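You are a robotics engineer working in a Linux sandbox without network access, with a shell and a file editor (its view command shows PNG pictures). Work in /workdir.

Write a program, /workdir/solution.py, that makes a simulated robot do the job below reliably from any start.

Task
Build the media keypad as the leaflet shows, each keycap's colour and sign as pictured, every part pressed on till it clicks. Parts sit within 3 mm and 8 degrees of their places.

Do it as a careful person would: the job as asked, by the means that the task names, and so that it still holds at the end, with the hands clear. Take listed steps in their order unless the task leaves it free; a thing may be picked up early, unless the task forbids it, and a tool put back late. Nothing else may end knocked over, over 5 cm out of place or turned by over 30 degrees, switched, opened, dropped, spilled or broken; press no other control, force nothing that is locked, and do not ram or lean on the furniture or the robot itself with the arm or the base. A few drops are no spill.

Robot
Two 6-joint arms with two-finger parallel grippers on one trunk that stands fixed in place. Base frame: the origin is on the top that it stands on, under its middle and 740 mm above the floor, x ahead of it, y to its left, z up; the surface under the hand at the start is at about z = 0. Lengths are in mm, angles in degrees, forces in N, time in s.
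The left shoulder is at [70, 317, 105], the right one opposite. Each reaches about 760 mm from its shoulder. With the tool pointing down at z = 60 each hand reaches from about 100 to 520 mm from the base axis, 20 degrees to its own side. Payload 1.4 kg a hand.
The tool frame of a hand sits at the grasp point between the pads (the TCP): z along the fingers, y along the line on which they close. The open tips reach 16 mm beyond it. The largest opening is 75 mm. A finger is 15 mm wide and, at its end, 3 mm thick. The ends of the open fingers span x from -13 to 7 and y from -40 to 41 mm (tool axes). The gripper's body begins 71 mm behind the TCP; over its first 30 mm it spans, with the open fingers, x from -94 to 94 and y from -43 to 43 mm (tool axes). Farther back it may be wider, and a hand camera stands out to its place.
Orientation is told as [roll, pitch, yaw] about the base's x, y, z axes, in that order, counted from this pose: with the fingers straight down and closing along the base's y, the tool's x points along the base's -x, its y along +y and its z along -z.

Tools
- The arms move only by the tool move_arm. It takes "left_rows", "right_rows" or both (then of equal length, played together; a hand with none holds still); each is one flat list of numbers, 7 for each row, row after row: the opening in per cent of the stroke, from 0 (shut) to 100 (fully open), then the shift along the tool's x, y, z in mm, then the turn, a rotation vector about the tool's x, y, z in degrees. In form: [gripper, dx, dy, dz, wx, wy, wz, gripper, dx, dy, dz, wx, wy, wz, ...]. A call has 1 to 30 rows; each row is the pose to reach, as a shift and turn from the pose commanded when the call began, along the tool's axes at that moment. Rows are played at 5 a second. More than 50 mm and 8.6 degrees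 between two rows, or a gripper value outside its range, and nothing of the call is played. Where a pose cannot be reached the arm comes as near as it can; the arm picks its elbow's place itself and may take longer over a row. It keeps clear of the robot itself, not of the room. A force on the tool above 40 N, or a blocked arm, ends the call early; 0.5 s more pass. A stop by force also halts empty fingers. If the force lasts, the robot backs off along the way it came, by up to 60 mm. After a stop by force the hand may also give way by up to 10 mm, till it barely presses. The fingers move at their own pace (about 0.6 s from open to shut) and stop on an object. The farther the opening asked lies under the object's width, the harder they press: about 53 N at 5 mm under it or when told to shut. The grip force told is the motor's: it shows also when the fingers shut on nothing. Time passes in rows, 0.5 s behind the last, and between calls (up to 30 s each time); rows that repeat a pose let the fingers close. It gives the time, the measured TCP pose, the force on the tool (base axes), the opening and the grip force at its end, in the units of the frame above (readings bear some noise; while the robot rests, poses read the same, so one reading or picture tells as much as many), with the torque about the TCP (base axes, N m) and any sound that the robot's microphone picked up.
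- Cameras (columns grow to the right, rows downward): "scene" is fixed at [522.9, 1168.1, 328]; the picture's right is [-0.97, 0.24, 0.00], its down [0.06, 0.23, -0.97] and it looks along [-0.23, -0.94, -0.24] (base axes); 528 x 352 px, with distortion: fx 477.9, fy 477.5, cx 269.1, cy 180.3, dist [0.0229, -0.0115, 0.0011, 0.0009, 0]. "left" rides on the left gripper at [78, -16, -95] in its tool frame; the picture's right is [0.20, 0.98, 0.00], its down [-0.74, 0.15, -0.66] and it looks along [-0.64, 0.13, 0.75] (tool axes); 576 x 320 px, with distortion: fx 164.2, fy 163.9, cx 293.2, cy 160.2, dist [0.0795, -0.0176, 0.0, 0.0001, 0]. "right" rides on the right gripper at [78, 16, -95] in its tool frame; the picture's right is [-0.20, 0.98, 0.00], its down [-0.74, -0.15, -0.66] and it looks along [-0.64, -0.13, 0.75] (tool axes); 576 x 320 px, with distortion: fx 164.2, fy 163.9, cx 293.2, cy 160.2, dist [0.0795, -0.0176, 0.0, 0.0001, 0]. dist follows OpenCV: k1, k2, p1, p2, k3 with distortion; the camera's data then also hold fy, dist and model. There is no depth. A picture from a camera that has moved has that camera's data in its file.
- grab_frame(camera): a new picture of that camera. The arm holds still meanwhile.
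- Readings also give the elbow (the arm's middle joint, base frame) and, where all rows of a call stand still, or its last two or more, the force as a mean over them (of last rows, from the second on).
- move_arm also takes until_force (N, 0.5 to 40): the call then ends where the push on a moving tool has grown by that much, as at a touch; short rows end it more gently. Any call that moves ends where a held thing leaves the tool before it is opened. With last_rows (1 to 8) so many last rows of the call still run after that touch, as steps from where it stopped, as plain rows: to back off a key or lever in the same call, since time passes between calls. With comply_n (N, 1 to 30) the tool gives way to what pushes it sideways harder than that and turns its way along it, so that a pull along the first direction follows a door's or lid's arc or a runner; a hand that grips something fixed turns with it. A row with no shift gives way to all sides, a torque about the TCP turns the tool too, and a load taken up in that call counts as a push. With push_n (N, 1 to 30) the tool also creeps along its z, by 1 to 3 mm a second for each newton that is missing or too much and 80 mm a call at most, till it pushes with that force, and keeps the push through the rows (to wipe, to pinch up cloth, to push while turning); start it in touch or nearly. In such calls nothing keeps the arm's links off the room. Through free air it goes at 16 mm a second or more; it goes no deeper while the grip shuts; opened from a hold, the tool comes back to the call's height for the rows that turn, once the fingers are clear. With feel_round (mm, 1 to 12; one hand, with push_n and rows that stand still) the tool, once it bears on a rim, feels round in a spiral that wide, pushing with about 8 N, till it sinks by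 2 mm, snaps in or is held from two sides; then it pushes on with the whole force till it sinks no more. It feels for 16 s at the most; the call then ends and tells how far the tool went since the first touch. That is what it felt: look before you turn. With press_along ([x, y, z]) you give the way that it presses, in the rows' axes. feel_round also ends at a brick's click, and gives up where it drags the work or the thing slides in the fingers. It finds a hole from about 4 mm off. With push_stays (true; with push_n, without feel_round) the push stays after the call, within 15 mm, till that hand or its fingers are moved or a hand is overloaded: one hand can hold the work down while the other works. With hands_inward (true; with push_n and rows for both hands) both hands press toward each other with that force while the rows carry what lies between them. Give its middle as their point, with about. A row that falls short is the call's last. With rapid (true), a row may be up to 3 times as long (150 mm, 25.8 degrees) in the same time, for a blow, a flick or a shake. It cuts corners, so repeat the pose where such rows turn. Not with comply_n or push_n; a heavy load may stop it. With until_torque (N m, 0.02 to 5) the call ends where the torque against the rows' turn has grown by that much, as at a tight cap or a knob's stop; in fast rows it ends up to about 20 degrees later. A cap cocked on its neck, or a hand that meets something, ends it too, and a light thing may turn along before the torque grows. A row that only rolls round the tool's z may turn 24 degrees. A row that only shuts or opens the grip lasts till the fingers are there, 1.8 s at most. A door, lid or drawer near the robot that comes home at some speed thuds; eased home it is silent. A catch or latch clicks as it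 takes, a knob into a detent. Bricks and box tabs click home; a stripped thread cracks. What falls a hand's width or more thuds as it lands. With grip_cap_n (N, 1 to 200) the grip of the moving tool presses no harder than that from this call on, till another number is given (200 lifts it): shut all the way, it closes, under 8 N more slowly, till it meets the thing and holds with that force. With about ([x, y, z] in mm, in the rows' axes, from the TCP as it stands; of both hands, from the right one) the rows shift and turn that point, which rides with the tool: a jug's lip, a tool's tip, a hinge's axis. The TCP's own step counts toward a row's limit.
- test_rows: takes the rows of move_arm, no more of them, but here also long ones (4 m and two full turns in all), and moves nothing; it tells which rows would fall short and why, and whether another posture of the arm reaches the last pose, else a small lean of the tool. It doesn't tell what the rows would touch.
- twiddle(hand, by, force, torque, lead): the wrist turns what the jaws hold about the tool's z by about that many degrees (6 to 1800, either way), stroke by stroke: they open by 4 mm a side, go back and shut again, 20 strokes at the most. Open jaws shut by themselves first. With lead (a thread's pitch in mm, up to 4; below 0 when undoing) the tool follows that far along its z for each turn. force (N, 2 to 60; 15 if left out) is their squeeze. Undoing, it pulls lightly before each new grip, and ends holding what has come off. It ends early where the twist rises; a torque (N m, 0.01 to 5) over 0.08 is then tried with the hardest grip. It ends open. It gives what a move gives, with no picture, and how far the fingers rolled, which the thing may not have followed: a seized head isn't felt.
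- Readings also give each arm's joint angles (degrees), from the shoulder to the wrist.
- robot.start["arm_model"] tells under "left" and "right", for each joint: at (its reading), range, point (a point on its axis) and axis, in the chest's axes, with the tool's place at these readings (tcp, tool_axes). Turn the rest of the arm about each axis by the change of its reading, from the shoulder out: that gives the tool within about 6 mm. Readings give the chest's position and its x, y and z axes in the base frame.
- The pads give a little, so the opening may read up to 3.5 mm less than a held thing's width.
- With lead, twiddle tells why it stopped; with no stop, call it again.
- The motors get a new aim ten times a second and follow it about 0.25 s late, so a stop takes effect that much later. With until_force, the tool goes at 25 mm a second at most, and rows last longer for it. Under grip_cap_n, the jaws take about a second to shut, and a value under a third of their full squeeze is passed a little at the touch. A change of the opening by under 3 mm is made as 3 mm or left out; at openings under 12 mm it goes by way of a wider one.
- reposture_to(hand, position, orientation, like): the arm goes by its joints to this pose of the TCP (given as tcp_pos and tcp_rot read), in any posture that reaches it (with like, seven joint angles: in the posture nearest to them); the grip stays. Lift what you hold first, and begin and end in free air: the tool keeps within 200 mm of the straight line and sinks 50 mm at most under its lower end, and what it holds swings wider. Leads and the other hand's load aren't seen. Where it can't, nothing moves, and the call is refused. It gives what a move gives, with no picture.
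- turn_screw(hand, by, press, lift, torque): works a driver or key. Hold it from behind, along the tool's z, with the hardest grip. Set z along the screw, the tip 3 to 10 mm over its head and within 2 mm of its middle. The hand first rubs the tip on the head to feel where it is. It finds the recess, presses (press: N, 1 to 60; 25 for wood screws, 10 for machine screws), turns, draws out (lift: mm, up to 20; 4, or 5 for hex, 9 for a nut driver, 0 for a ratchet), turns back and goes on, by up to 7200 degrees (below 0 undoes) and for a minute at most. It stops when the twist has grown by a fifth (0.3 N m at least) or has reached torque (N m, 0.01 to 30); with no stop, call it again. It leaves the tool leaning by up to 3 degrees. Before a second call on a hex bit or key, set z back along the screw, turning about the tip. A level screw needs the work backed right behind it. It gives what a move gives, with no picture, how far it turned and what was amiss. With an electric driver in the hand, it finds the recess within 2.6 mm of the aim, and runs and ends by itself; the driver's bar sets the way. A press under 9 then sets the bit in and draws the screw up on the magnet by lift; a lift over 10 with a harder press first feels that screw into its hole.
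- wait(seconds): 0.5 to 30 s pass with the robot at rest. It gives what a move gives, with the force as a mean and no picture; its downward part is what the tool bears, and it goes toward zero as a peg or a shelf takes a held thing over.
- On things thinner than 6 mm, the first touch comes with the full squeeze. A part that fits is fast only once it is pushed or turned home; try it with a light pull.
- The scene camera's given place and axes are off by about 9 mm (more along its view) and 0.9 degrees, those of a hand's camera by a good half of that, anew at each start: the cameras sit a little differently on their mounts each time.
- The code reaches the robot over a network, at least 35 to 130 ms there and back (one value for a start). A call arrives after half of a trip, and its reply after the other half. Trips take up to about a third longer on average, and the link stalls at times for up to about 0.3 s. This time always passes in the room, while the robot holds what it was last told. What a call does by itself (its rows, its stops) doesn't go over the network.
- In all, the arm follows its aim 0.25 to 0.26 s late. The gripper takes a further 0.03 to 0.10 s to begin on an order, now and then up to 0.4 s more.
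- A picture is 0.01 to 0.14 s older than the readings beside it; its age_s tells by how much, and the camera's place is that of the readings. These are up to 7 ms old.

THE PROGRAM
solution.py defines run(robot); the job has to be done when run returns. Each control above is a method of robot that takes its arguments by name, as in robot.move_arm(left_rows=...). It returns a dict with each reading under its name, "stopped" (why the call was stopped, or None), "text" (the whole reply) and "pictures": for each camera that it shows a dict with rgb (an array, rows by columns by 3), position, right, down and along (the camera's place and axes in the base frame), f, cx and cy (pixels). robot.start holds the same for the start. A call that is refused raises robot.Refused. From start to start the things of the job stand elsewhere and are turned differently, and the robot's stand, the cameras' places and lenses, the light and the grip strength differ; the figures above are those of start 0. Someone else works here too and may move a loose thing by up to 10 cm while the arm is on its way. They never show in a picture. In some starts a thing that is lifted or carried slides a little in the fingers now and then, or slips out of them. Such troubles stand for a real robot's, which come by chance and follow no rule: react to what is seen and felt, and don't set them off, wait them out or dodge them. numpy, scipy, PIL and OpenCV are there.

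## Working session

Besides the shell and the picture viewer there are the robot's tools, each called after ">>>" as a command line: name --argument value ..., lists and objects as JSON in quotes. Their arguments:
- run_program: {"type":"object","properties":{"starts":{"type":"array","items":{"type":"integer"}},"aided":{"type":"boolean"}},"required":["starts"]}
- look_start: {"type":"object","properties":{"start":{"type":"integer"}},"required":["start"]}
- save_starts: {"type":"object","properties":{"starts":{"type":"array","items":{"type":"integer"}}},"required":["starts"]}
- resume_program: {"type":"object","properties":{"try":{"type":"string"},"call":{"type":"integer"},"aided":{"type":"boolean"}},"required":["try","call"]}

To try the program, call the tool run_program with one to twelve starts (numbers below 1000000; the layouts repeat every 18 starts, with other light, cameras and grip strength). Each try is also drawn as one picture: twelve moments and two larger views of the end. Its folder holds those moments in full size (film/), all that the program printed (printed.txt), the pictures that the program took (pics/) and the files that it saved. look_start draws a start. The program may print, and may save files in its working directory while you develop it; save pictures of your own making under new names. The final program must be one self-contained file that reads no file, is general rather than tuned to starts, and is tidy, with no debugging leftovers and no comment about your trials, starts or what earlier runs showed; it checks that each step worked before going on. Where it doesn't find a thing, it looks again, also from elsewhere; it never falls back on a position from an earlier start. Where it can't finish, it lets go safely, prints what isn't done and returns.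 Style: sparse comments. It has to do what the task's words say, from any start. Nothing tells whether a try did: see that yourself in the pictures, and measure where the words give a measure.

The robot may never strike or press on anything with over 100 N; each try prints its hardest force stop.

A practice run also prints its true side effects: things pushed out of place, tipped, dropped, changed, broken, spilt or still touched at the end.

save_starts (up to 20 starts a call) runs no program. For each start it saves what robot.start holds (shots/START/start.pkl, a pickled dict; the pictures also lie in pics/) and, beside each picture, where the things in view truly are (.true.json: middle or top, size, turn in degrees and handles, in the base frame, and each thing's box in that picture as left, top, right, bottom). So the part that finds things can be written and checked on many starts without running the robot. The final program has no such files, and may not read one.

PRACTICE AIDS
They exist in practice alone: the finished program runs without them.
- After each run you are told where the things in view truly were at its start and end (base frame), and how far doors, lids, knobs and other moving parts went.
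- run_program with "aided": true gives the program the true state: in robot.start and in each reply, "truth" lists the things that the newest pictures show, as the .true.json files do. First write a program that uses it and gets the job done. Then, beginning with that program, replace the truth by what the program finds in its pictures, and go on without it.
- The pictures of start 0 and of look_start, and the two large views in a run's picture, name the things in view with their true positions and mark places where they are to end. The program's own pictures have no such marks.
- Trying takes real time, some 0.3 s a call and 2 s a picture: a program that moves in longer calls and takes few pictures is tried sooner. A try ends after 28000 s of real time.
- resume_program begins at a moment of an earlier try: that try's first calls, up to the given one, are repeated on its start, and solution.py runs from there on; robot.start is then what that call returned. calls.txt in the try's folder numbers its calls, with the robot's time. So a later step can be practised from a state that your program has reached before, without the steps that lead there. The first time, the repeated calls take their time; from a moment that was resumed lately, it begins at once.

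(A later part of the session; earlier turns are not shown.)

```bash
cd /workdir && wc -l src/*.py && ls dev runs | head -150
```

```text
   105 src/a_geom.py
   135 src/b_models.py
   221 src/c_fit.py
    66 src/d_arm.py
   118 src/d_view.py
   265 src/e_hand.py
   189 src/f_kinds.py
    36 src/f_things.py
   159 src/g_room.py
   222 src/h_survey.py
   177 src/i_plan.py
   365 src/j_job.py
     4 src/z_run.py
  2062 total
dev:
arm006.pkl
base0.py
cal12.pkl
cal2.pkl
calls.py
e.py
e1.py
e2.py
e20.py
e3.py
e4.py
e5.py
e6.py
e7.py
e8.py
f1.py
f2.py
f3.py
f4.py
fits.py
ins.py
kin.py
lay.py
layouts.pkl
layouts.py
leaf.pkl
lib.py
mk.sh
o.sh
o0.txt
o1.txt
rec.py
res.pkl
res0.pkl
res1.pkl
scene0.png
scene1.png
scene2.png
show.py
sub.py
t1.py
t10.py
t11.py
t12.py
t13.py
t14.py
t15.py
t16.py
t17.py
t18.py
t19.py
t2.py
t20.py
t21.py
t22.py
t23.py
t24.py
t25.py
t26.py
t27.py
t28.py
t3.py
t30.py
t31.py
t32.py
t33.py
t34.py
t35.py
t36.py
t4.out
t4.py
t40.py
t41.py
t42.py
t43.py
t44.py
t45.py
t46.py
t47.py
t48.py
t5.py
t50.py
t51.py
t52.py
t53.py
t54.py
t55.py
t56.py
t57.py
t58.py
t59.py
t6.py
t60.py
t61.py
t62.py
t63.py
t64.py
t65.py
t66.py
t7.py
t8.py
t9.py
v.png
v1.png
v2.png
view.py
x0.py
x1.py

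runs:
002_start1
003_start0
004_start2
006_start0
007_start0
008_start0
009_start0
009_start23
010_start12
010_start2
011_start12
012_start10
013_start10
014_start10
015_start3
016_start2
016_start9
017_start19
017_start25
017_start28
017_start35
017_start40
017_start44
017_start52
017_start60
018_start0
018_start12
019_start12
019_start3
020_start12
020_start3
020_start8
021_start0
021_start3
021_start8
022_start3
023_start108
023_start111
023_start113
```

```bash
cd /workdir && cat src/j_job.py src/z_run.py
```

```text
class Mishap(Exception):
    """Something did not go as planned; the step is begun anew."""


class Job:
    """Picks each part, turns it handy if need be, and presses it home."""

    def __init__(self, robot):
        self.survey = Survey(robot)
        self.hand, self.room, self.planner = self.survey.hand, self.survey.room, Planner(self.survey)
        self.obstructed = False

    def check(self, arrived=True):
        if self.survey.held and self.hand.width < 1.5:
            raise Mishap("it slipped out")
        if not arrived:
            raise Mishap("the arm did not get there")

    def go(self, pose, **options):
        self.check(self.hand.go([pose], **options))

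    def travel(self, pose):
        load = self.survey.load
        self.check(self.room.travel(self.room.above(pose, load), load))

    def lower(self, height, stride=4):
        """Straight up or down to a height, from where the hand stands."""
        self.go(raised(self.hand.pose, height - self.hand.pose[2, 3]), stride=stride, rest=2)

    def bearing(self, height):
        """How far above a height the hand bears on something, allowing for the arm's unread bending."""
        return self.hand.pose[2, 3] - height + 0.058 * self.hand.give * self.hand.force[2]

    def feel(self, height, beyond=4):
        """Goes on down till it bears on something; how far above a height that was, or None."""
        hand = self.hand
        for _ in range(5):
            left = hand.pose[2, 3] - height
            if hand.force[2] > 3.2:
                return self.bearing(height)
            if left < -beyond:
                break
            self.check(hand.sink(1.6 * hand.give if hand.blocked else max(left, 0) + 1 + 3.2 * hand.give))
        return None

    def wanted(self):
        return list({site.kind.name: site.kind for site in SITES if site not in self.survey.seated}.values())

    def refresh(self, near):
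        """Finds the holder and the tray anew if they lay near a point."""
        for name in ("holder", "tray"):
            if self.room.low[name][0].gap([near]) < 110:
                self.survey.notice(self.survey.find(name), self.wanted())

    def hunt(self, kind):
        """Looks over the table till a part of a kind is seen."""
        self.hand.opening = 75
        for yaw in (0, 60, -60):
            for view in self.survey.sweep(yaw):
                if any(part.kind is kind for part in self.survey.notice(view, self.wanted())):
                    return
            self.survey.mistaken, self.survey.dropped = [], True
        raise Stuck(f"no {kind.name} is to be seen")

    def choose(self, kind):
        """The handiest part of a kind, or the likeliest if there is only one such; any on the case goes first."""
        def effort(part):
            tried = sum(norm((pose[:3, 3] - part.centre)[:2]) < 30 for pose in self.planner.failed)
            far = norm(part.centre - self.room.arm.root) - 300 * min(part.merit, 0.5)
            on_case = self.room.floor(part.centre) == CASE_HEIGHT
            return (far if kind is SWITCH else -1000 * part.refine().merit) + 400 * tried - 1500 * on_case

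        if not any(part.kind is kind for part in self.room.parts):
            self.hunt(kind)
        return min((part for part in self.room.parts if part.kind is kind), key=effort).refine()

    def examine(self, view, kind, near):
        """The part of a kind nearest to a point, measured closely and with its neighbours noted, or None."""
        for name in self.survey.HEIGHTS:
            if self.room.low[name][0].gap([near]) < (45 if name == "holder" else 12):
                self.survey.track(name, view)
        centre = near
        for kinds, radius in ((self.wanted(), 55), ([kind], 130), (self.wanted(), 55)):
            parts = [part for part in self.survey.notice(view, kinds, centre, radius) if part.kind is kind]
            part = min(parts, key=lambda part: norm(part.centre - near), default=None)
            if part and radius < 100 and norm(part.centre - centre) < 30:
                return part if part.refine().merit > 0.08 else None
            centre = part.centre if part and radius > 100 else centre
        return None

    def hover(self, grasp):
        """Brings the open fingers over a grasp, high enough for the camera to look down on the part."""
        hand, point = self.hand, grasp.core[:3, 3]
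        hand.opening = max(grasp.opening, 56)
        self.planner.failed.append(grasp.pose)
        self.travel(grasp.pose)
        self.planner.failed.pop()
        tips, eye = place(grasp.pose, fingers_at(grasp.opening, hand.opening)), (grasp.pose @ hand.mount)[:3, 3] - point
        clear = max([24] + [block.under(tips, 15).max() for block in self.room.blocks(point)]) + 4 - tips[:, 2].min()
        heights = np.linspace(max(0.68 * norm(eye[:2]) - eye[2], clear), clear, 4)
        self.go(raised(grasp.pose, next((h for h in heights if self.room.reaches(raised(grasp.pose, h))), clear)), rest=1)

    def approach(self, site):
        """Measures a part from close by, and brings the fingers over it."""
        part = known = self.choose(site.kind)
        over, steady, yaws = None, False, [50, 0]
        for looks in range(6):
            grasp = part and self.planner.grasp(site, part.pose, part, like=over)
            if grasp:
                step = offset(grasp.pose, over.pose) if over else np.full(6, 99)
                if norm(step[:2]) < 8 and norm(step[3:]) < 15:
                    return part, grasp
                self.hover(grasp)
                if steady and looks > 1:
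                    return part, grasp
                view = self.survey.look()
            elif yaws:
                self.hand.opening = 75
                view = self.survey.look_at(known.centre, 55, yaws.pop(), 10, 30)
            else:
                break
            over, part = grasp, self.examine(view, site.kind, known.centre)
            steady, known = part and norm(part.centre - known.centre) < 7, part or known
        if part:
            self.planner.failed.append(part.pose)
        else:
            self.room.parts = [other for other in self.room.parts
                               if other.kind is not known.kind or norm((other.centre - known.centre)[:2]) > 15]
            self.survey.mistaken.append(known)
        self.refresh(known.centre)
        raise Mishap("no way to grasp it" if part else "it is not where it was")

    def take(self, part, grasp):
        kind, hand, pose, goal = part.kind, self.hand, part.pose, grasp.pose
        hand.grip(grasp.opening)
        over = 2 * part.block.half[2] + 2.5 - place(goal, fingers_at(grasp.opening))[:, 2].min()
        self.go(raised(goal, over))
        hand.settle(raised(goal, over), 0.3 * grasp.spare, 2.0)
        tried = sum(norm((other[:3, 3] - goal[:3, 3])[:2]) < 20 for other in self.planner.failed)
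        self.planner.failed.append(goal)
        if grasp.drop is None:
            self.lower(goal[2, 3])
            height, error = hand.pose[2, 3] - goal[2, 3] if hand.blocked else 0, 0
        else:
            self.lower(goal[2, 3] - grasp.drop - 1 - 3.2 * hand.give)
            height = self.feel(goal[2, 3] - grasp.drop)
            height = error = -3 if height is None else height
        if height > 3.5 + 1.5 * tried:
            raise Mishap("a finger met something")
        pose = kind.sighted(pose, part.eye, part.centre, part.floor[0] + error, part.floor[1])
        goal = shift(*(pose - part.pose)[:3, 3]) @ goal
        self.lower(goal[2, 3])
        hand.settle(goal, 0.45 * grasp.spare, 0.6 if kind is SWITCH else 0.9, 5)
        hand.grip(0)
        if hand.width < 1.5:
            hand.grip(grasp.opening)
            raise Mishap("the fingers shut on nothing")
        self.planner.failed.pop()
        self.room.parts.remove(part)
        sure = -2.2 < hand.width - grasp.width < 0.3 and (not part.leans or kind is DISPLAY)
        self.survey.held, view = Held(kind, grasp.held(hand.pose, pose), sure, part.votes), self.survey.look()
        upright = not part.leans and pose[2, 2] > 0.99
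        self.measure_hold(view, kind.upper if upright else kind.model, (3, 0.3, 0.1, 0.3, 0.3 if upright else 4, 0.7))
        self.survey.held.reread(view)
        self.check(self.room.lift(self.survey.load))

    def measure_hold(self, view, model, slack):
        """Fits the held part in a view; the slack runs across, along the closing line, and down."""
        held, axes = self.survey.held, hand_frame(view.hand[:3, 1], 0)[:3, :3]
        stiffness = np.kron(np.eye(2), axes) @ np.diag(1 / np.square(slack)) @ np.kron(np.eye(2), axes.T)
        guess = view.hand @ held.pose
        around = place(guess, held.kind.model.corners)
        fit = min((Fit(model, [view], shift(*axes[:, 0] * aside) @ guess, stiffness, ((1, 12),), guess, around)
                   for aside in (0, 2, -2)), key=lambda fit: fit.cost)
        held.pose = inverse(view.hand) @ fit.pose

    def set_down(self, site):
        held, hand = self.survey.held, self.hand
        pose, rest = self.planner.put_down(site, held)
        self.planner.left.append(pose)
        self.travel(pose)
        self.go(raised(pose, 7), stride=15)
        self.lower(pose[2, 3] - 6)
        height = self.feel(pose[2, 3])
        if height is not None and height > 6:
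            self.planner.failed.append(pose)
            raise Mishap("something lies in the way")
        hand.ease()
        self.let_go(10)
        self.room.parts.append(Part(held.kind, rest))

    def let_go(self, more):
        self.survey.held = None
        self.hand.grip(self.hand.width + more)

    def see_case(self, same_height=False):
        """Measures the case and the held part in one view; false if either has to be approached anew."""
        view, held = self.survey.look(), self.survey.held
        if not self.survey.track("case", view, same_height):
            self.survey.track("case", self.survey.find("case"))
            return False
        before = held.pose
        self.measure_hold(view, held.kind.upper, (3, 0.2, 0.1, 0.3, 0.3, 0.5))
        if norm(offset(held.pose, before)[:3]) < 0.7:
            held.pose = before
        return not held.reread(view)

    def goal(self, seat, height):
        """The hand's pose that holds the part at a height over a pose in the case."""
        return self.survey.places["case"] @ raised(seat, height) @ inverse(self.survey.held.pose)

    def aim(self, site, pose, fine):
        """Settles the hand just above a pose, so that sinking will bring it there."""
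        hand, held = self.hand, self.survey.held
        foot = place(held.pose, (0, 0, -held.kind.foot))
        drift = hand.slant(place(hand.pose, foot)) * (site.entry - site.clear)
        if norm(offset(pose, hand.pose)[:3]) > site.clear - site.entry + 6:
            self.go(raised(pose, site.clear - site.entry + 2), stride=12)
        hand.settle(shift(*drift) @ pose, fine, 1.2, 8, foot)

    def touch_off(self, site, seat):
        """Rests the held part on the plate beside its opening, which tells its height in the fingers."""
        hand, held = self.hand, self.survey.held
        pose = self.goal(shift(0, -math.copysign(9, seat[1, 3]), 0) @ seat, site.entry)
        self.aim(site, pose, 1.5)
        error = self.feel(pose[2, 3], 5)
        self.lower(hand.pose[2, 3] + 5, 6)
        if error is None or error > 5:
            return False
        ray = held.kind.centre(held.pose) - hand.mount[:3, 3]
        held.pose = shift(*ray * error / -(hand.pose[2, :3] @ ray)) @ held.pose
        return True

    def offer(self, site, pose):
        """Lowers the held part into its place and pushes it if it seems to have found it; how high it then stands."""
        hand, seated = self.hand, pose[2, 3] - site.entry
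        self.aim(site, pose, site.fine)
        hand.snapped = False
        if self.feel(seated + site.catch, 6) is None:
            return -math.inf
        if site.inside < self.bearing(seated) < site.entry + 2:
            self.check(hand.wiggle(9))
        if -5 < self.bearing(seated) < site.doubt and site.kind is not SWITCH:
            self.push()
        return 0 if hand.snapped else self.bearing(seated)

    def insert(self, site):
        """Puts the held part into its place; false if it has to be put down first."""
        held, near, touched, obstacles = self.survey.held, False, False, 0
        for aside in ((0, 0), (0, 0), (0.9, 0), (-0.9, 0), (0, 0.8), (0, -0.8), (1.8, 0), (-1.8, 0)):
            seat = self.planner.insertion(site, held.pose) if held.sure and obstacles < 2 else None
            if seat is None:
                break
            if not near:
                self.travel(self.goal(seat, 0))
                near, touched = self.see_case(), False
            if near and held.kind.foot and not touched:
                near = touched = self.touch_off(site, seat)
                obstacles += not touched
            if near:
                self.go(self.goal(seat, site.watch) @ shift(-10 * (held.kind is DISPLAY), 0, 0), stride=12, rest=1)
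                near = self.see_case(touched)
            if near:
                height = self.offer(site, self.goal(seat, site.entry) @ shift(*aside, 0))
                if -5 < height < site.inside:
                    return True
                self.lower(max(self.hand.pose[2, 3], self.goal(seat, site.clear)[2, 3]) + 2, 6)
                if not -5 < height < site.entry + 2.5:
                    near, obstacles = False, obstacles + 1
        self.obstructed = obstacles > 1
        return False

    def push(self):
        for force in (20, 30):
            if not self.hand.snapped:
                self.check(self.hand.stay(7, push_n=force, press_along=(-self.hand.pose[2, :3]).tolist()))
        self.hand.ease()

    def press(self, site):
        """Presses on a part in its place with shut fingertips; false if they do not meet it where they should."""
        hand, kind = self.hand, site.kind
        top = place(self.survey.places["case"] @ site.pose, (0, 0, kind.high[2] - 0.8 * (kind is SWITCH)))
        pose = frame(hand.pose[:3, :3], top) @ shift(-1.85, 0, -16.8)
        self.lower(pose[2, 3] + 11, 6)
        hand.grip(0)
        hand.settle(shift(*hand.slant(top) * -4) @ raised(pose, 1.5), 1.2, 1.8)
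        height = self.feel(pose[2, 3] + 1.5)
        met = height is not None and -4 < height < 4
        if met:
            self.push()
        return met

    def fasten(self, site):
        """Lets go of a part in its place, and presses on it if it has not clicked yet."""
        self.hand.ease()
        self.let_go(12)
        if not self.hand.snapped:
            self.press(site)
        if not self.hand.snapped:
            self.survey.dropped = True
            self.room.parts.append(Part(site.kind, self.survey.places["case"] @ site.pose))
            raise Mishap("no click was heard")

    def recover(self):
        held = self.survey.held
        if held and self.hand.width < 1.5:
            self.survey.held, self.survey.dropped = None, True
            self.room.parts.append(Part(held.kind, held.kind.settled(self.hand.pose @ held.pose)[0]))
        self.room.lift(self.survey.load)

    def attempt(self, site):
        """One round of fetching a part and fitting it; true if it is home."""
        survey = self.survey
        if survey.held is None:
            part, grasp = self.approach(site)
            if site.holds(part, survey.places["case"]):
                return self.press(site)
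            self.take(part, grasp)
        if self.insert(site):
            self.fasten(site)
            return True
        self.set_down(site)
        if self.obstructed:
            self.hand.opening, survey.dropped, survey.mistaken = 75, True, []
            for yaw in (0, 70, -70):
                view = survey.look_at(survey.places["case"][:3, 3], 70, yaw)
                survey.track("case", view)
                survey.notice(view, [site.kind], survey.places["case"][:3, 3], 90)
        return False

    def mount(self, site):
        self.planner.left, self.survey.dropped = [], False
        for _ in range(16):
            try:
                if self.attempt(site):
                    self.survey.seat(site)
                    self.room.lift()
                    return
            except Mishap as mishap:
                print(f"{site.name}: {mishap}; trying again")
                self.recover()
        raise Stuck(f"the {site.name} could not be fitted")

    def withdraw(self):
        """Puts down what is held and leaves the hand clear."""
        try:
            if self.survey.held:
                self.set_down(SITES[len(self.survey.seated)])
        except (Mishap, Stuck):
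            self.let_go(10)
        self.room.lift()
        self.hand.go([raised(self.hand.pose, 40)])

    def work(self):
        try:
            self.survey.begin()
            for site in SITES:
                self.mount(site)
        except Stuck as stuck:
            print(f"Stopped: {stuck}.")
        self.withdraw()
        missing = [site.name for site in SITES if site not in self.survey.seated]
        print("Not fitted: " + ", ".join(missing) if missing else "The keypad is built.")


def run(robot):
    Job(robot).work()
```

```bash
cd /workdir && cat src/h_survey.py src/i_plan.py
```

```text
class Stuck(Exception):
    """A step could not be done."""


class Survey:
    """Finds the things on the table, and gauges the arm on the case and the holder."""

    HEIGHTS = {"case": CASE_HEIGHT, "holder": HOLDER_HEIGHT}
    ENOUGH = {"case": 0.5, "holder": 0.6, "tray": 0.68, "leaflet": 0.45}

    def __init__(self, robot):
        self.robot, self.hand = robot, Hand(robot)
        self.room = Room(self.hand)
        self.scene = View(robot.start["pictures"]["scene"])
        self.views, self.places, self.seated, self.mistaken = [], {}, [], []
        self.held, self.dropped = None, False
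        self.probes = {"case": case_probes(), "holder": holder_probes(), "tray": tray_probes(),
                       "leaflet": leaflet_probes()}
        self.grid = np.dstack(np.meshgrid(np.arange(0.0, 800, 5), np.arange(0.0, 800, 5), [0], indexing="ij"))
        self.green = np.zeros(self.grid.shape[:2], np.float32)

    @property
    def load(self):
        return [place(self.held.pose, self.held.kind.model.corners)] if self.held else []

    def look(self):
        view = self.hand.look()
        self.views = self.views[-11:] + [view]
        near = np.linalg.norm(self.grid - view.pose[:3, 3], axis=2) < 420
        self.green = np.maximum(self.green, near * view.sample(view.looks["table"] * view.valid, self.grid))
        return view

    def look_at(self, point, distance, yaw=0, pitch=10, beyond=20):
        pose = self.room.lookout(np.asarray(point, float), distance, yaw, pitch, beyond, self.load)
        if pose is not None:
            self.room.travel(pose, self.load)
        return self.look()

    def sweep(self, yaw=0):
        """Views of all the table within reach."""
        for reach, headings in ((220, (60, 15, -30, -70)), (400, (-15, 15, 45)), (560, (40, 15))):
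            for towards in headings:
                yield self.look_at(self.room.arm.root + turn(Z * (towards + yaw / 5)) @ X * reach, 100, yaw)

    def seek(self, name, views, near=None, radius=130):
        """The likeliest place of a large thing, with its score."""
        centre, radius = (self.room.arm.root, 700) if near is None else (near[:3, 3], radius)
        yaws = np.arange(0, 360 if name in ("case", "leaflet") else 180, 4)
        if name in self.hand.gauge.marks:
            yaws = heading(self.places[name][:3, 0]) + np.arange(-44, 45, 4)
        elif name == "leaflet" and near is not None:
            yaws = heading(near[:3, 0]) + np.arange(-8, 9, 4)
        _, rough = next(search(views, self.probes[name], centre, radius, 5.0, yaws))
        return self.adjust(name, views, rough, 12)

    def adjust(self, name, views, pose, radius):
        yaws = heading(pose[:3, 0]) + np.arange(-5, 5.1)
        return next(search(views, self.probes[name], pose[:3, 3], radius, 1.5, yaws))

    def set(self, name, pose, margin=14):
        self.places[name] = pose = level(pose, self.HEIGHTS.get(name, 0)) if name != "case" else pose
        foot = level(pose, 0)
        if name == "leaflet":
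            self.room.tall[name] = Block(foot @ leaflet_face(), (-200 - margin, 0, -120), (200 + margin, 297, 0), margin)
            self.room.low[name] = [Block(foot, (-210, -96, 0), (210, 96, 3))]
        elif name == "tray":
            self.room.low[name] = [Block(foot, (-115, -65, 0), (115, 65, TRAY_FLOOR))]
            self.room.low[name] += [Block(foot, (x - w, y - d, 0), (x + w, y + d, 9)) for x, y, w, d in (
                (113, 0, 3, 65), (-113, 0, 3, 65), (0, 63, 115, 3), (0, -63, 115, 3))]
        elif name == "holder":
            self.room.low[name] = [Block(foot, (-102, -50, 0), (102, 50, HOLDER_HEIGHT))]
        else:
            self.room.low[name] = [Block(foot, (-64, -44, 0), (64, 44, CASE_HEIGHT)),
                                   Block(foot @ shift(*SHAFT, 0), (-3, -3, 0), (3, 3, 28.5))]
            self.room.low[name] += [prism(place(pose @ site.pose, site.kind.model.corners)) for site in self.seated]

    def seat(self, site):
        """Notes that a part is home."""
        self.seated.append(site)
        self.probes["case"] = case_probes(min(len(self.seated), 6))
        self.set("case", self.places["case"])
        self.room.parts = [part for part in self.room.parts if self.room.floor(part.centre) < CASE_HEIGHT]

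    def guesses(self, name):
        if name in self.places:
            yield self.places[name]
        scene = View(self.robot.grab_frame(camera="scene")["pictures"]["scene"], self.scene.lens)
        for views in itertools.chain([[scene], [self.hand.locate(view) for view in self.views]], zip(self.sweep())):
            score, pose = self.seek(name, views) if views else (0, None)
            if score > 0.7 * self.ENOUGH[name]:
                yield pose

    def find(self, name):
        """Sees a large thing from the hand: where it was last seen, else anywhere."""
        for pose in self.guesses(name):
            for _ in range(3):
                view = self.look_at(pose[:3, 3], *((70, 0, 10, 20) if name == "case" else (100, 0, 15, 0)))
                score, found = self.seek(name, [view], pose)
                if score < 0.7 * self.ENOUGH[name]:
                    break
                if score > self.ENOUGH[name] and norm(offset(found, pose)[:2]) < 50:
                    self.set(name, level(found, self.HEIGHTS.get(name, 0)))
                    return view
                pose = found
        raise Stuck(f"the {name} is not to be seen")

    def fit(self, name, view, pose, slack, plan=((2, 10), (1, 10)), prior=None):
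        """The case's or the holder's pose near a guess, with what lies on them left out."""
        view = copy.copy(view)
        if self.held:
            view.hide(self.held.kind.model.pieces, view.hand @ self.held.pose, 2)
        if name == "holder":
            other = cv2.morphologyEx(np.uint8(view.looks["other"] > 0.5), cv2.MORPH_OPEN, np.ones((5, 5), np.uint8))
            view.valid = view.valid * (1 - cv2.dilate(other, np.ones((7, 7), np.uint8)))
        model = holder_model() if name == "holder" else case_model(sum((site.pieces for site in self.seated), []))
        prior = level(pose, self.HEIGHTS[name]) if prior is None else prior
        return Fit(model, [view], pose if pose[2, 3] else prior, slack, plan, prior, place(prior, model.corners))

    def sights(self, name, view):
        """The poses that a view allows for the case or the holder."""
        score, rough = self.adjust(name, [view], self.places[name], 40)
        if score < 0.8 * self.ENOUGH[name]:
            return []
        starts = [rough, self.places[name]] + [rough @ shift(aside, 0, 0) for aside in (7, -7) if name == "holder"]
        fits = []
        for flip in (0, 180) if name == "holder" else (0,):
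            flat = [self.fit(name, view, start @ spin(0, 0, flip), (8, 8, 0.5, 0.04, 0.04, 3), ((2, 10),))
                    for start in starts]
            flat.sort(key=lambda fit: fit.cost / fit.area)
            fits += [self.fit(name, view, fit.pose, (8, 3), ((1, 14),)) for fit in flat[:2]]
        return [Sight(name, self.HEIGHTS[name], view, fit) for fit in fits]

    def calibrate(self, name, needed, shots):
        """Lets the gauge learn from views of the case or the holder, till enough of them agree."""
        before, views = self.hand.gauge, []
        for shot in (None, *shots):
            view = self.look_at(self.places[name][:3, 3], *shot) if shot else self.find(name)
            views.append(self.sights(name, view))
            self.hand.gauge, count = before.agreed(views)
            for known in self.hand.gauge.marks:
                self.set(known, self.hand.gauge.mark(known))
            if not shot:
                self.see_leaflet(28)
            if count >= needed:
                return

    def track(self, name, view, same_height=False):
        """Follows a large thing in a view; false if it is not where it was."""
        before = self.places[name]
        score, rough = self.adjust(name, [view], before, 9)
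        if score < 0.8 * self.ENOUGH[name]:
            return False
        slack = (4, 4, 0.4, 0.15, 0.15, 2) if name == "case" else (3, 3, 0.1, 0.05, 0.05, 1)
        starts = before, nudge(before, offset(rough, before) * (1, 1, 0, 0, 0, 1))
        fits = [self.fit(name, view, start, (4, 4, 0.01, 0.005, 0.005, 2), prior=start) if same_height
                else self.fit(name, view, start, slack) for start in starts]
        self.set(name, min(fits, key=lambda fit: fit.cost / fit.area).pose)
        return True

    def see_leaflet(self, margin):
        """Measures the leaflet in the hand's views; a few of them may not show its ends."""
        before = self.places.get("leaflet")
        score, pose = self.seek("leaflet", [self.hand.locate(view) for view in self.views], before, 60)
        if score > self.ENOUGH["leaflet"]:
            along = 0 if before is None or len(self.views) > 7 else place(inverse(pose), before[:3, 3])[0]
            self.set("leaflet", pose @ shift(along, 0, 0), margin)

    def begin(self):
        for name in self.probes:
            score, pose = self.seek(name, [self.scene])
            if score > 0.8 * self.ENOUGH[name]:
                self.set(name, level(pose, self.HEIGHTS.get(name, 0)), 50)
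        self.calibrate("case", 4, ((60, 70, 0, 35), (60, -70, 10, 35), (45, 0, -10, 30), (80, 35, 20, 20), (50, -35, 0, 30)))
        self.calibrate("holder", 3, ((70, -60, 25, 20), (70, 60, 25, 20), (90, 0, 20, -20), (80, -30, 30, 0)))
        self.find("tray")
        self.see_leaflet(14)
        for view in self.views[-4:]:
            self.notice(self.hand.locate(view), KINDS)

    def cleared(self, view):
        """The view without the case; after a drop, only without what belongs on it."""
        view, case = copy.copy(view), self.places["case"]
        taken = [site.pieces for site in self.seated if not self.dropped or site.at != SITES[len(self.seated)].at]
        view.hide(sum(taken, []), case, 1)
        body = [Piece([oblong(-CASE_HEIGHT, 128, 88), oblong(0, 128, 88)], "mask")]
        if self.dropped:
            holes = view.outline([Piece([oblong(0, 16, at=at)], "hole") for at in HOLES] + [Piece([oblong(0, 14, 6, SLOT)], "hole")], case)
            view.discount(view.outline(body, case), holes)
            view.discount(view.outline([Piece([oblong(0, 230, 130), oblong(9, 230, 130)], "mask")], self.places["tray"]), 0)
        else:
            view.hide(body, case)
        return view

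    def plausible(self, view, spot, kind):
        eye = view.pose[:3, 3]
        return (norm(spot - eye) < 300 and norm((spot - self.room.arm.root)[:2]) > 95
                and view.shows(spot + (circle(0, 1.6 * kind.radius) + circle(0, 5))) > (0.6 if self.dropped else 0.8)
                and gap(self.room.tall.values(), np.linspace(eye, spot, 12)[3:]) > 0
                and all(part.kind is not kind or norm((spot - part.centre)[:2]) > 16 for part in self.mistaken))

    def notice(self, view, kinds, centre=None, radius=170):
        """Renews the list of loose parts from a view."""
        centre = view.beneath(view.lens.centre - (0, 40), 9) if centre is None else centre
        view, eye, found = self.cleared(view), view.pose[:3, 3], []
        for kind in kinds:
            hits = itertools.takewhile(lambda hit: hit[0] > 0.25, search([view], kind.probes, centre, radius, 2.5, [0]))
            spots = (pose[:3, 3] + 9 * Z for _, pose in hits)
            for spot in itertools.islice((spot for spot in spots if self.plausible(view, spot, kind)), 10):
                floors = self.room.floors(kind, eye, spot)
                found.append(Sighting(kind, self.room.unhidden(view, spot), spot, floors, self.dropped))
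        found = sorted((part for part in found if part.merit > part.kind.enough), key=lambda part: -part.merit)
        old = [part for part in self.room.parts if not (
            part.kind in kinds and np.abs(part.centre - centre)[:2].max() < radius - 8
            and norm(part.centre - eye) < 210 and self.plausible(view, part.centre, part.kind))]
        self.room.parts = []
        for part in found + old:
            if all(norm((part.centre - other.centre)[:2]) > (part.kind.radius + other.kind.radius) / 2
                   for other in self.room.parts):
                self.room.parts.append(part)
        return [part for part in found if part in self.room.parts]


def hand_frame(closing, pitch):
    """The hand's attitude that closes along a direction, pitched away from its camera."""
    down = unit(closing * closing[2] - Z)
    return frame(np.c_[cross(closing, down), closing, down]) @ spin(0, -pitch, 0)


PITCHES = (0, 7, -7, 14, -14, 21, -21, 28, -28, 34, -34, 40, 45, 50)
UPS = np.array([hand_frame(Y, pitch)[2, :3] for pitch in PITCHES[:-1]])


class Held:
    """A part between the fingers: its pose in the hand, and whether that is known well."""

    def __init__(self, kind, pose, sure=True, votes=0):
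        self.kind, self.pose, self.sure, self.votes = kind, pose, sure, votes

    def reread(self, view):
        """Reads a keycap's sign again; true if it now seems to point another way."""
        if not self.kind.marks:
            return False
        votes = self.votes + self.kind.read(view, view.hand @ self.pose)[0]
        self.votes, self.pose = np.roll(votes, -votes.argmax()), self.pose @ spin(0, 0, 90 * votes.argmax())
        return votes.argmax() > 0


class Grasp:
    def __init__(self, kind, core, faces, closing, pitch, aside):
        self.kind, self.core, self.faces, self.pitch = kind, core, faces, pitch
        self.width, self.skew = faces[1], angle(closing, core[:3, 1])
        attitude = hand_frame(closing, pitch)
        point = core[:3, 3] + Z * (kind.tips - faces[2] / 2 - abs(pitch) / 20) + cross(closing, -Z) * aside
        self.pose = shift(*point) @ attitude @ shift(-1.85 - 6 * np.clip(pitch / 30, -1, 1), 0, -16)
        self.align = np.r_[0, 0, 0, swing(core[:3, 1], closing)]

    def held(self, hand, pose):
        """The part's pose in the hand once the fingers have squared and centred it."""
        core = inverse(pose) @ self.core
        squared_core = inverse(hand) @ pose @ core
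        squared_core = nudge(squared_core, np.r_[0, -squared_core[1, 3], 0, swing(squared_core[:3, 1], Y)])
        return squared_core @ inverse(core)

    def cover(self):
        """The area of a gripped face that lies on a pad."""
        length, _, height = self.faces
        x, _, z = place(inverse(self.pose) @ self.core, FACE * (length, 0, height)).T
        return length * height * float(((z < 15.5) & (x < 7.5) & (x > z - 20)).mean())


FACE = box_points((-0.45, 0, -0.44), (0.45, 0, 0.44), (10, 1, 8))


class Planner:
    """Chooses grasps, ways into the case, and places to put a part down for a better grasp."""

    def __init__(self, survey):
        self.survey, self.room, self.hand = survey, survey.room, survey.hand
        self.failed, self.left = [], []

    def insertion(self, site, held):
        """The seated part's pose in the case that suits the hand best, or None."""
        options, load = [], [place(held, site.kind.model.corners)]
        for a in range(0, 360, 360 // site.kind.fold):
            way = site.pose @ spin(0, 0, a) @ inverse(held)
            pose = self.survey.places["case"] @ way
            if (angle(way[:3, 2], -Z) < 18 and (abs(way[1, 1]) > 0.9 or site.at not in HOLES)
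                    and self.room.reaches(pose, self.room.above(pose, load))):
                options.append((abs(self.hand.joints(pose)[5]), a))
        return site.pose @ spin(0, 0, min(options)[1]) if options else None

    def candidates(self, kind, pose, exact):
        round_part = kind.fold > 4
        for a in range(0, 360, 15 if round_part else 90):
            core = pose @ spin(0, 0, a) @ shift(0, 0, kind.core[2] / 2)
            faces, axis = np.array(kind.core)[[1, 0, 2] if a % 180 == 90 else [0, 1, 2]], core[:3, 1]
            slope = 90 - angle(axis, Z)
            twists = (0,) if exact or round_part and pose[2, 2] > 0.8 else (0, 14, -14, 27, -27)
            for twist, rise in itertools.product(twists, {slope} if exact else {slope, 0, 10, -10}):
                closing = turn(Z * (heading(axis) + twist)) @ turn(-Y * rise) @ X
                if abs(rise) < 32 and angle(closing, axis) < 30:
                    for pitch, aside in itertools.product(PITCHES, (0,) if exact else (0, 4, -4)):
                        grasp = Grasp(kind, core, faces, closing, pitch, aside)
                        grasp.inside = grasp.held(grasp.pose, pose)
                        left = math.degrees(math.acos(min((UPS @ grasp.inside[:3, :3] @ kind.home).max(), 1)))
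                        grasp.direct = grasp.skew < 3 and not aside and angle(grasp.inside[:3, 2], -Z) < 15.5
                        grasp.cost = (grasp.skew / 7 + abs(pitch) / 25 + abs(rise) / 15 + abs(aside) / 3
                                      + max(left - 10, 0) / 8 + 6 * (not grasp.direct))
                        yield grasp

    def weigh(self, grasp, site, pose, blocks):
        """Adds what the surroundings cost, lifting the grasp clear of them."""
        if not self.room.reaches(grasp.pose, self.room.above(grasp.pose)):
            return math.inf
        corners = place(inverse(grasp.pose) @ pose, grasp.kind.model.corners)
        nominal, options = grasp.pose, []
        for spare, aside, extra in ((4.5, 2.5, 0), (3, 1.8, 1.5), (2.2, 1.0, 4)):
            opening = 2 * (np.abs(corners[:, 1]).max() + spare)
            points = place(nominal, np.vstack([fingers_at(opening, (opening + grasp.width) / 2, grasp.width), BODY]))
            room = self.room.headroom(blocks, points, aside)
            lift = max(0.5 - room, 0)
            grasp.pose = shift(0, 0, lift) @ nominal
            cover = grasp.cover()
            edgy = self.room.headroom(blocks, place(nominal, fingers_at(opening)), -1) > room + 1
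            if cover > 1.5:
                options.append((extra + max(22 - cover, 0) / 5 + 8 / cover + 2 * edgy, spare, opening, lift, None if edgy else room + lift))
        if not options:
            return math.inf
        cost, grasp.spare, grasp.opening, lift, grasp.drop = min(options, key=lambda option: option[0])
        grasp.pose = shift(0, 0, lift) @ nominal
        if grasp.direct and self.insertion(site, grasp.held(grasp.pose, pose)) is None:
            cost += 6
        steps = [offset(grasp.pose, other) for other in self.failed]
        cost += 3 * sum(norm(step[:2]) < 12 and norm(step[3:]) < 12 for step in steps)
        q = self.hand.joints(grasp.pose)
        return grasp.cost + cost + max(12 - self.hand.arm.room(q), 0) / 8 + max(STRAIGHT + 10 - q[2], 0) / 15

    def grasp(self, site, pose, part=None, exact=False, like=None):
        """The best grasp of a part lying at a pose, or None."""
        blocks, queue = self.room.blocks(pose[:3, 3], part), []
        for number, grasp in enumerate(self.candidates(site.kind, pose, exact)):
            grasp.cost += 0 if like is None else min(norm(offset(grasp.pose, like.pose)[3:]) / 10, 2)
            heapq.heappush(queue, (grasp.cost, number, False, grasp))
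        while queue and queue[0][0] < math.inf:
            _, number, weighed, grasp = heapq.heappop(queue)
            if not weighed:
                grasp.cost = self.weigh(grasp, site, pose, blocks)
                heapq.heappush(queue, (grasp.cost, number, True, grasp))
            elif self.hand.clears(grasp.pose):
                return grasp
        return None

    def spots(self):
        """Free places on the table, the roomiest first."""
        root, options = self.room.arm.root, []
        green = 5 * cv2.distanceTransform(np.pad(np.uint8(self.survey.green > 0.5), (0, 1)), cv2.DIST_L2, 5)
        for reach, towards in itertools.product(range(220, 420, 20), range(-55, 70, 5)):
            spot = root + turn(Z * towards) @ X * reach
            free = min(gap(self.room.blocks(spot) + list(self.room.tall.values()), [spot + 2 * Z]), 60,
                       green[max(int(spot[0] / 5), 0), max(int(spot[1] / 5), 0)])
            if free > 25:
                tried = sum(norm((pose[:3, 3] - spot)[:2]) < 40 for pose in self.failed)
                options.append((abs(reach - 310) / 8 + norm(spot - self.hand.pose[:3, 3]) / 40 + 20 * tried - free, spot))
        chosen = []
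        for _, spot in sorted(options, key=lambda option: option[0]):
            if all(norm(spot - other) > 60 for other in chosen):
                chosen.append(spot)
        return chosen[:5]

    def put_down(self, site, held):
        """The hand's pose that leaves the part on the table as handy as can be."""
        kind, options = held.kind, []
        corners = place(held.pose, kind.model.corners)
        points = np.vstack([corners, fingers_at(self.hand.width, self.hand.width + 10)])
        for rank, spot in enumerate(self.spots()):
            blocks = self.room.blocks(spot)
            for yaw in (0, 30, -30, 60, -60, 90, -90):
                closing = turn(Z * (heading(spot - self.room.arm.root) + yaw)) @ Y
                attitudes = [hand_frame(closing, pitch) for pitch in PITCHES[:-1]]
                tried = 0
                for attitude in sorted(attitudes, key=lambda T: angle((T @ held.pose)[:3, :3] @ kind.home, Z)):
                    middle = kind.centre(attitude @ held.pose)
                    pose = shift(*(spot - middle)[:2], -place(attitude, points)[:, 2].min()) @ attitude
                    rest, fall = kind.settled(pose @ held.pose)
                    if (tried < 2 and fall < 32 and self.room.headroom(blocks, place(pose, BODY), 8) > 8
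                            and self.room.headroom(blocks, place(pose, points), 8) > -0.1
                            and self.room.reaches(pose, self.room.above(pose, [corners]))):
                        tried += 1
                        after = self.grasp(site, rest, exact=True)
                        again = sum(norm(offset(pose, other)[3:]) < 20 for other in self.left)
                        cost = rank + fall / 6 + abs(yaw) / 60 + 2 * again + (after.cost if after else 30)
                        options.append((cost, pose, rest))
            if options and min(option[0] for option in options) < rank + 5:
                break
        if not options:
            raise Stuck("no free place to put a part down")
        return min(options, key=lambda option: option[0])[1:]
```

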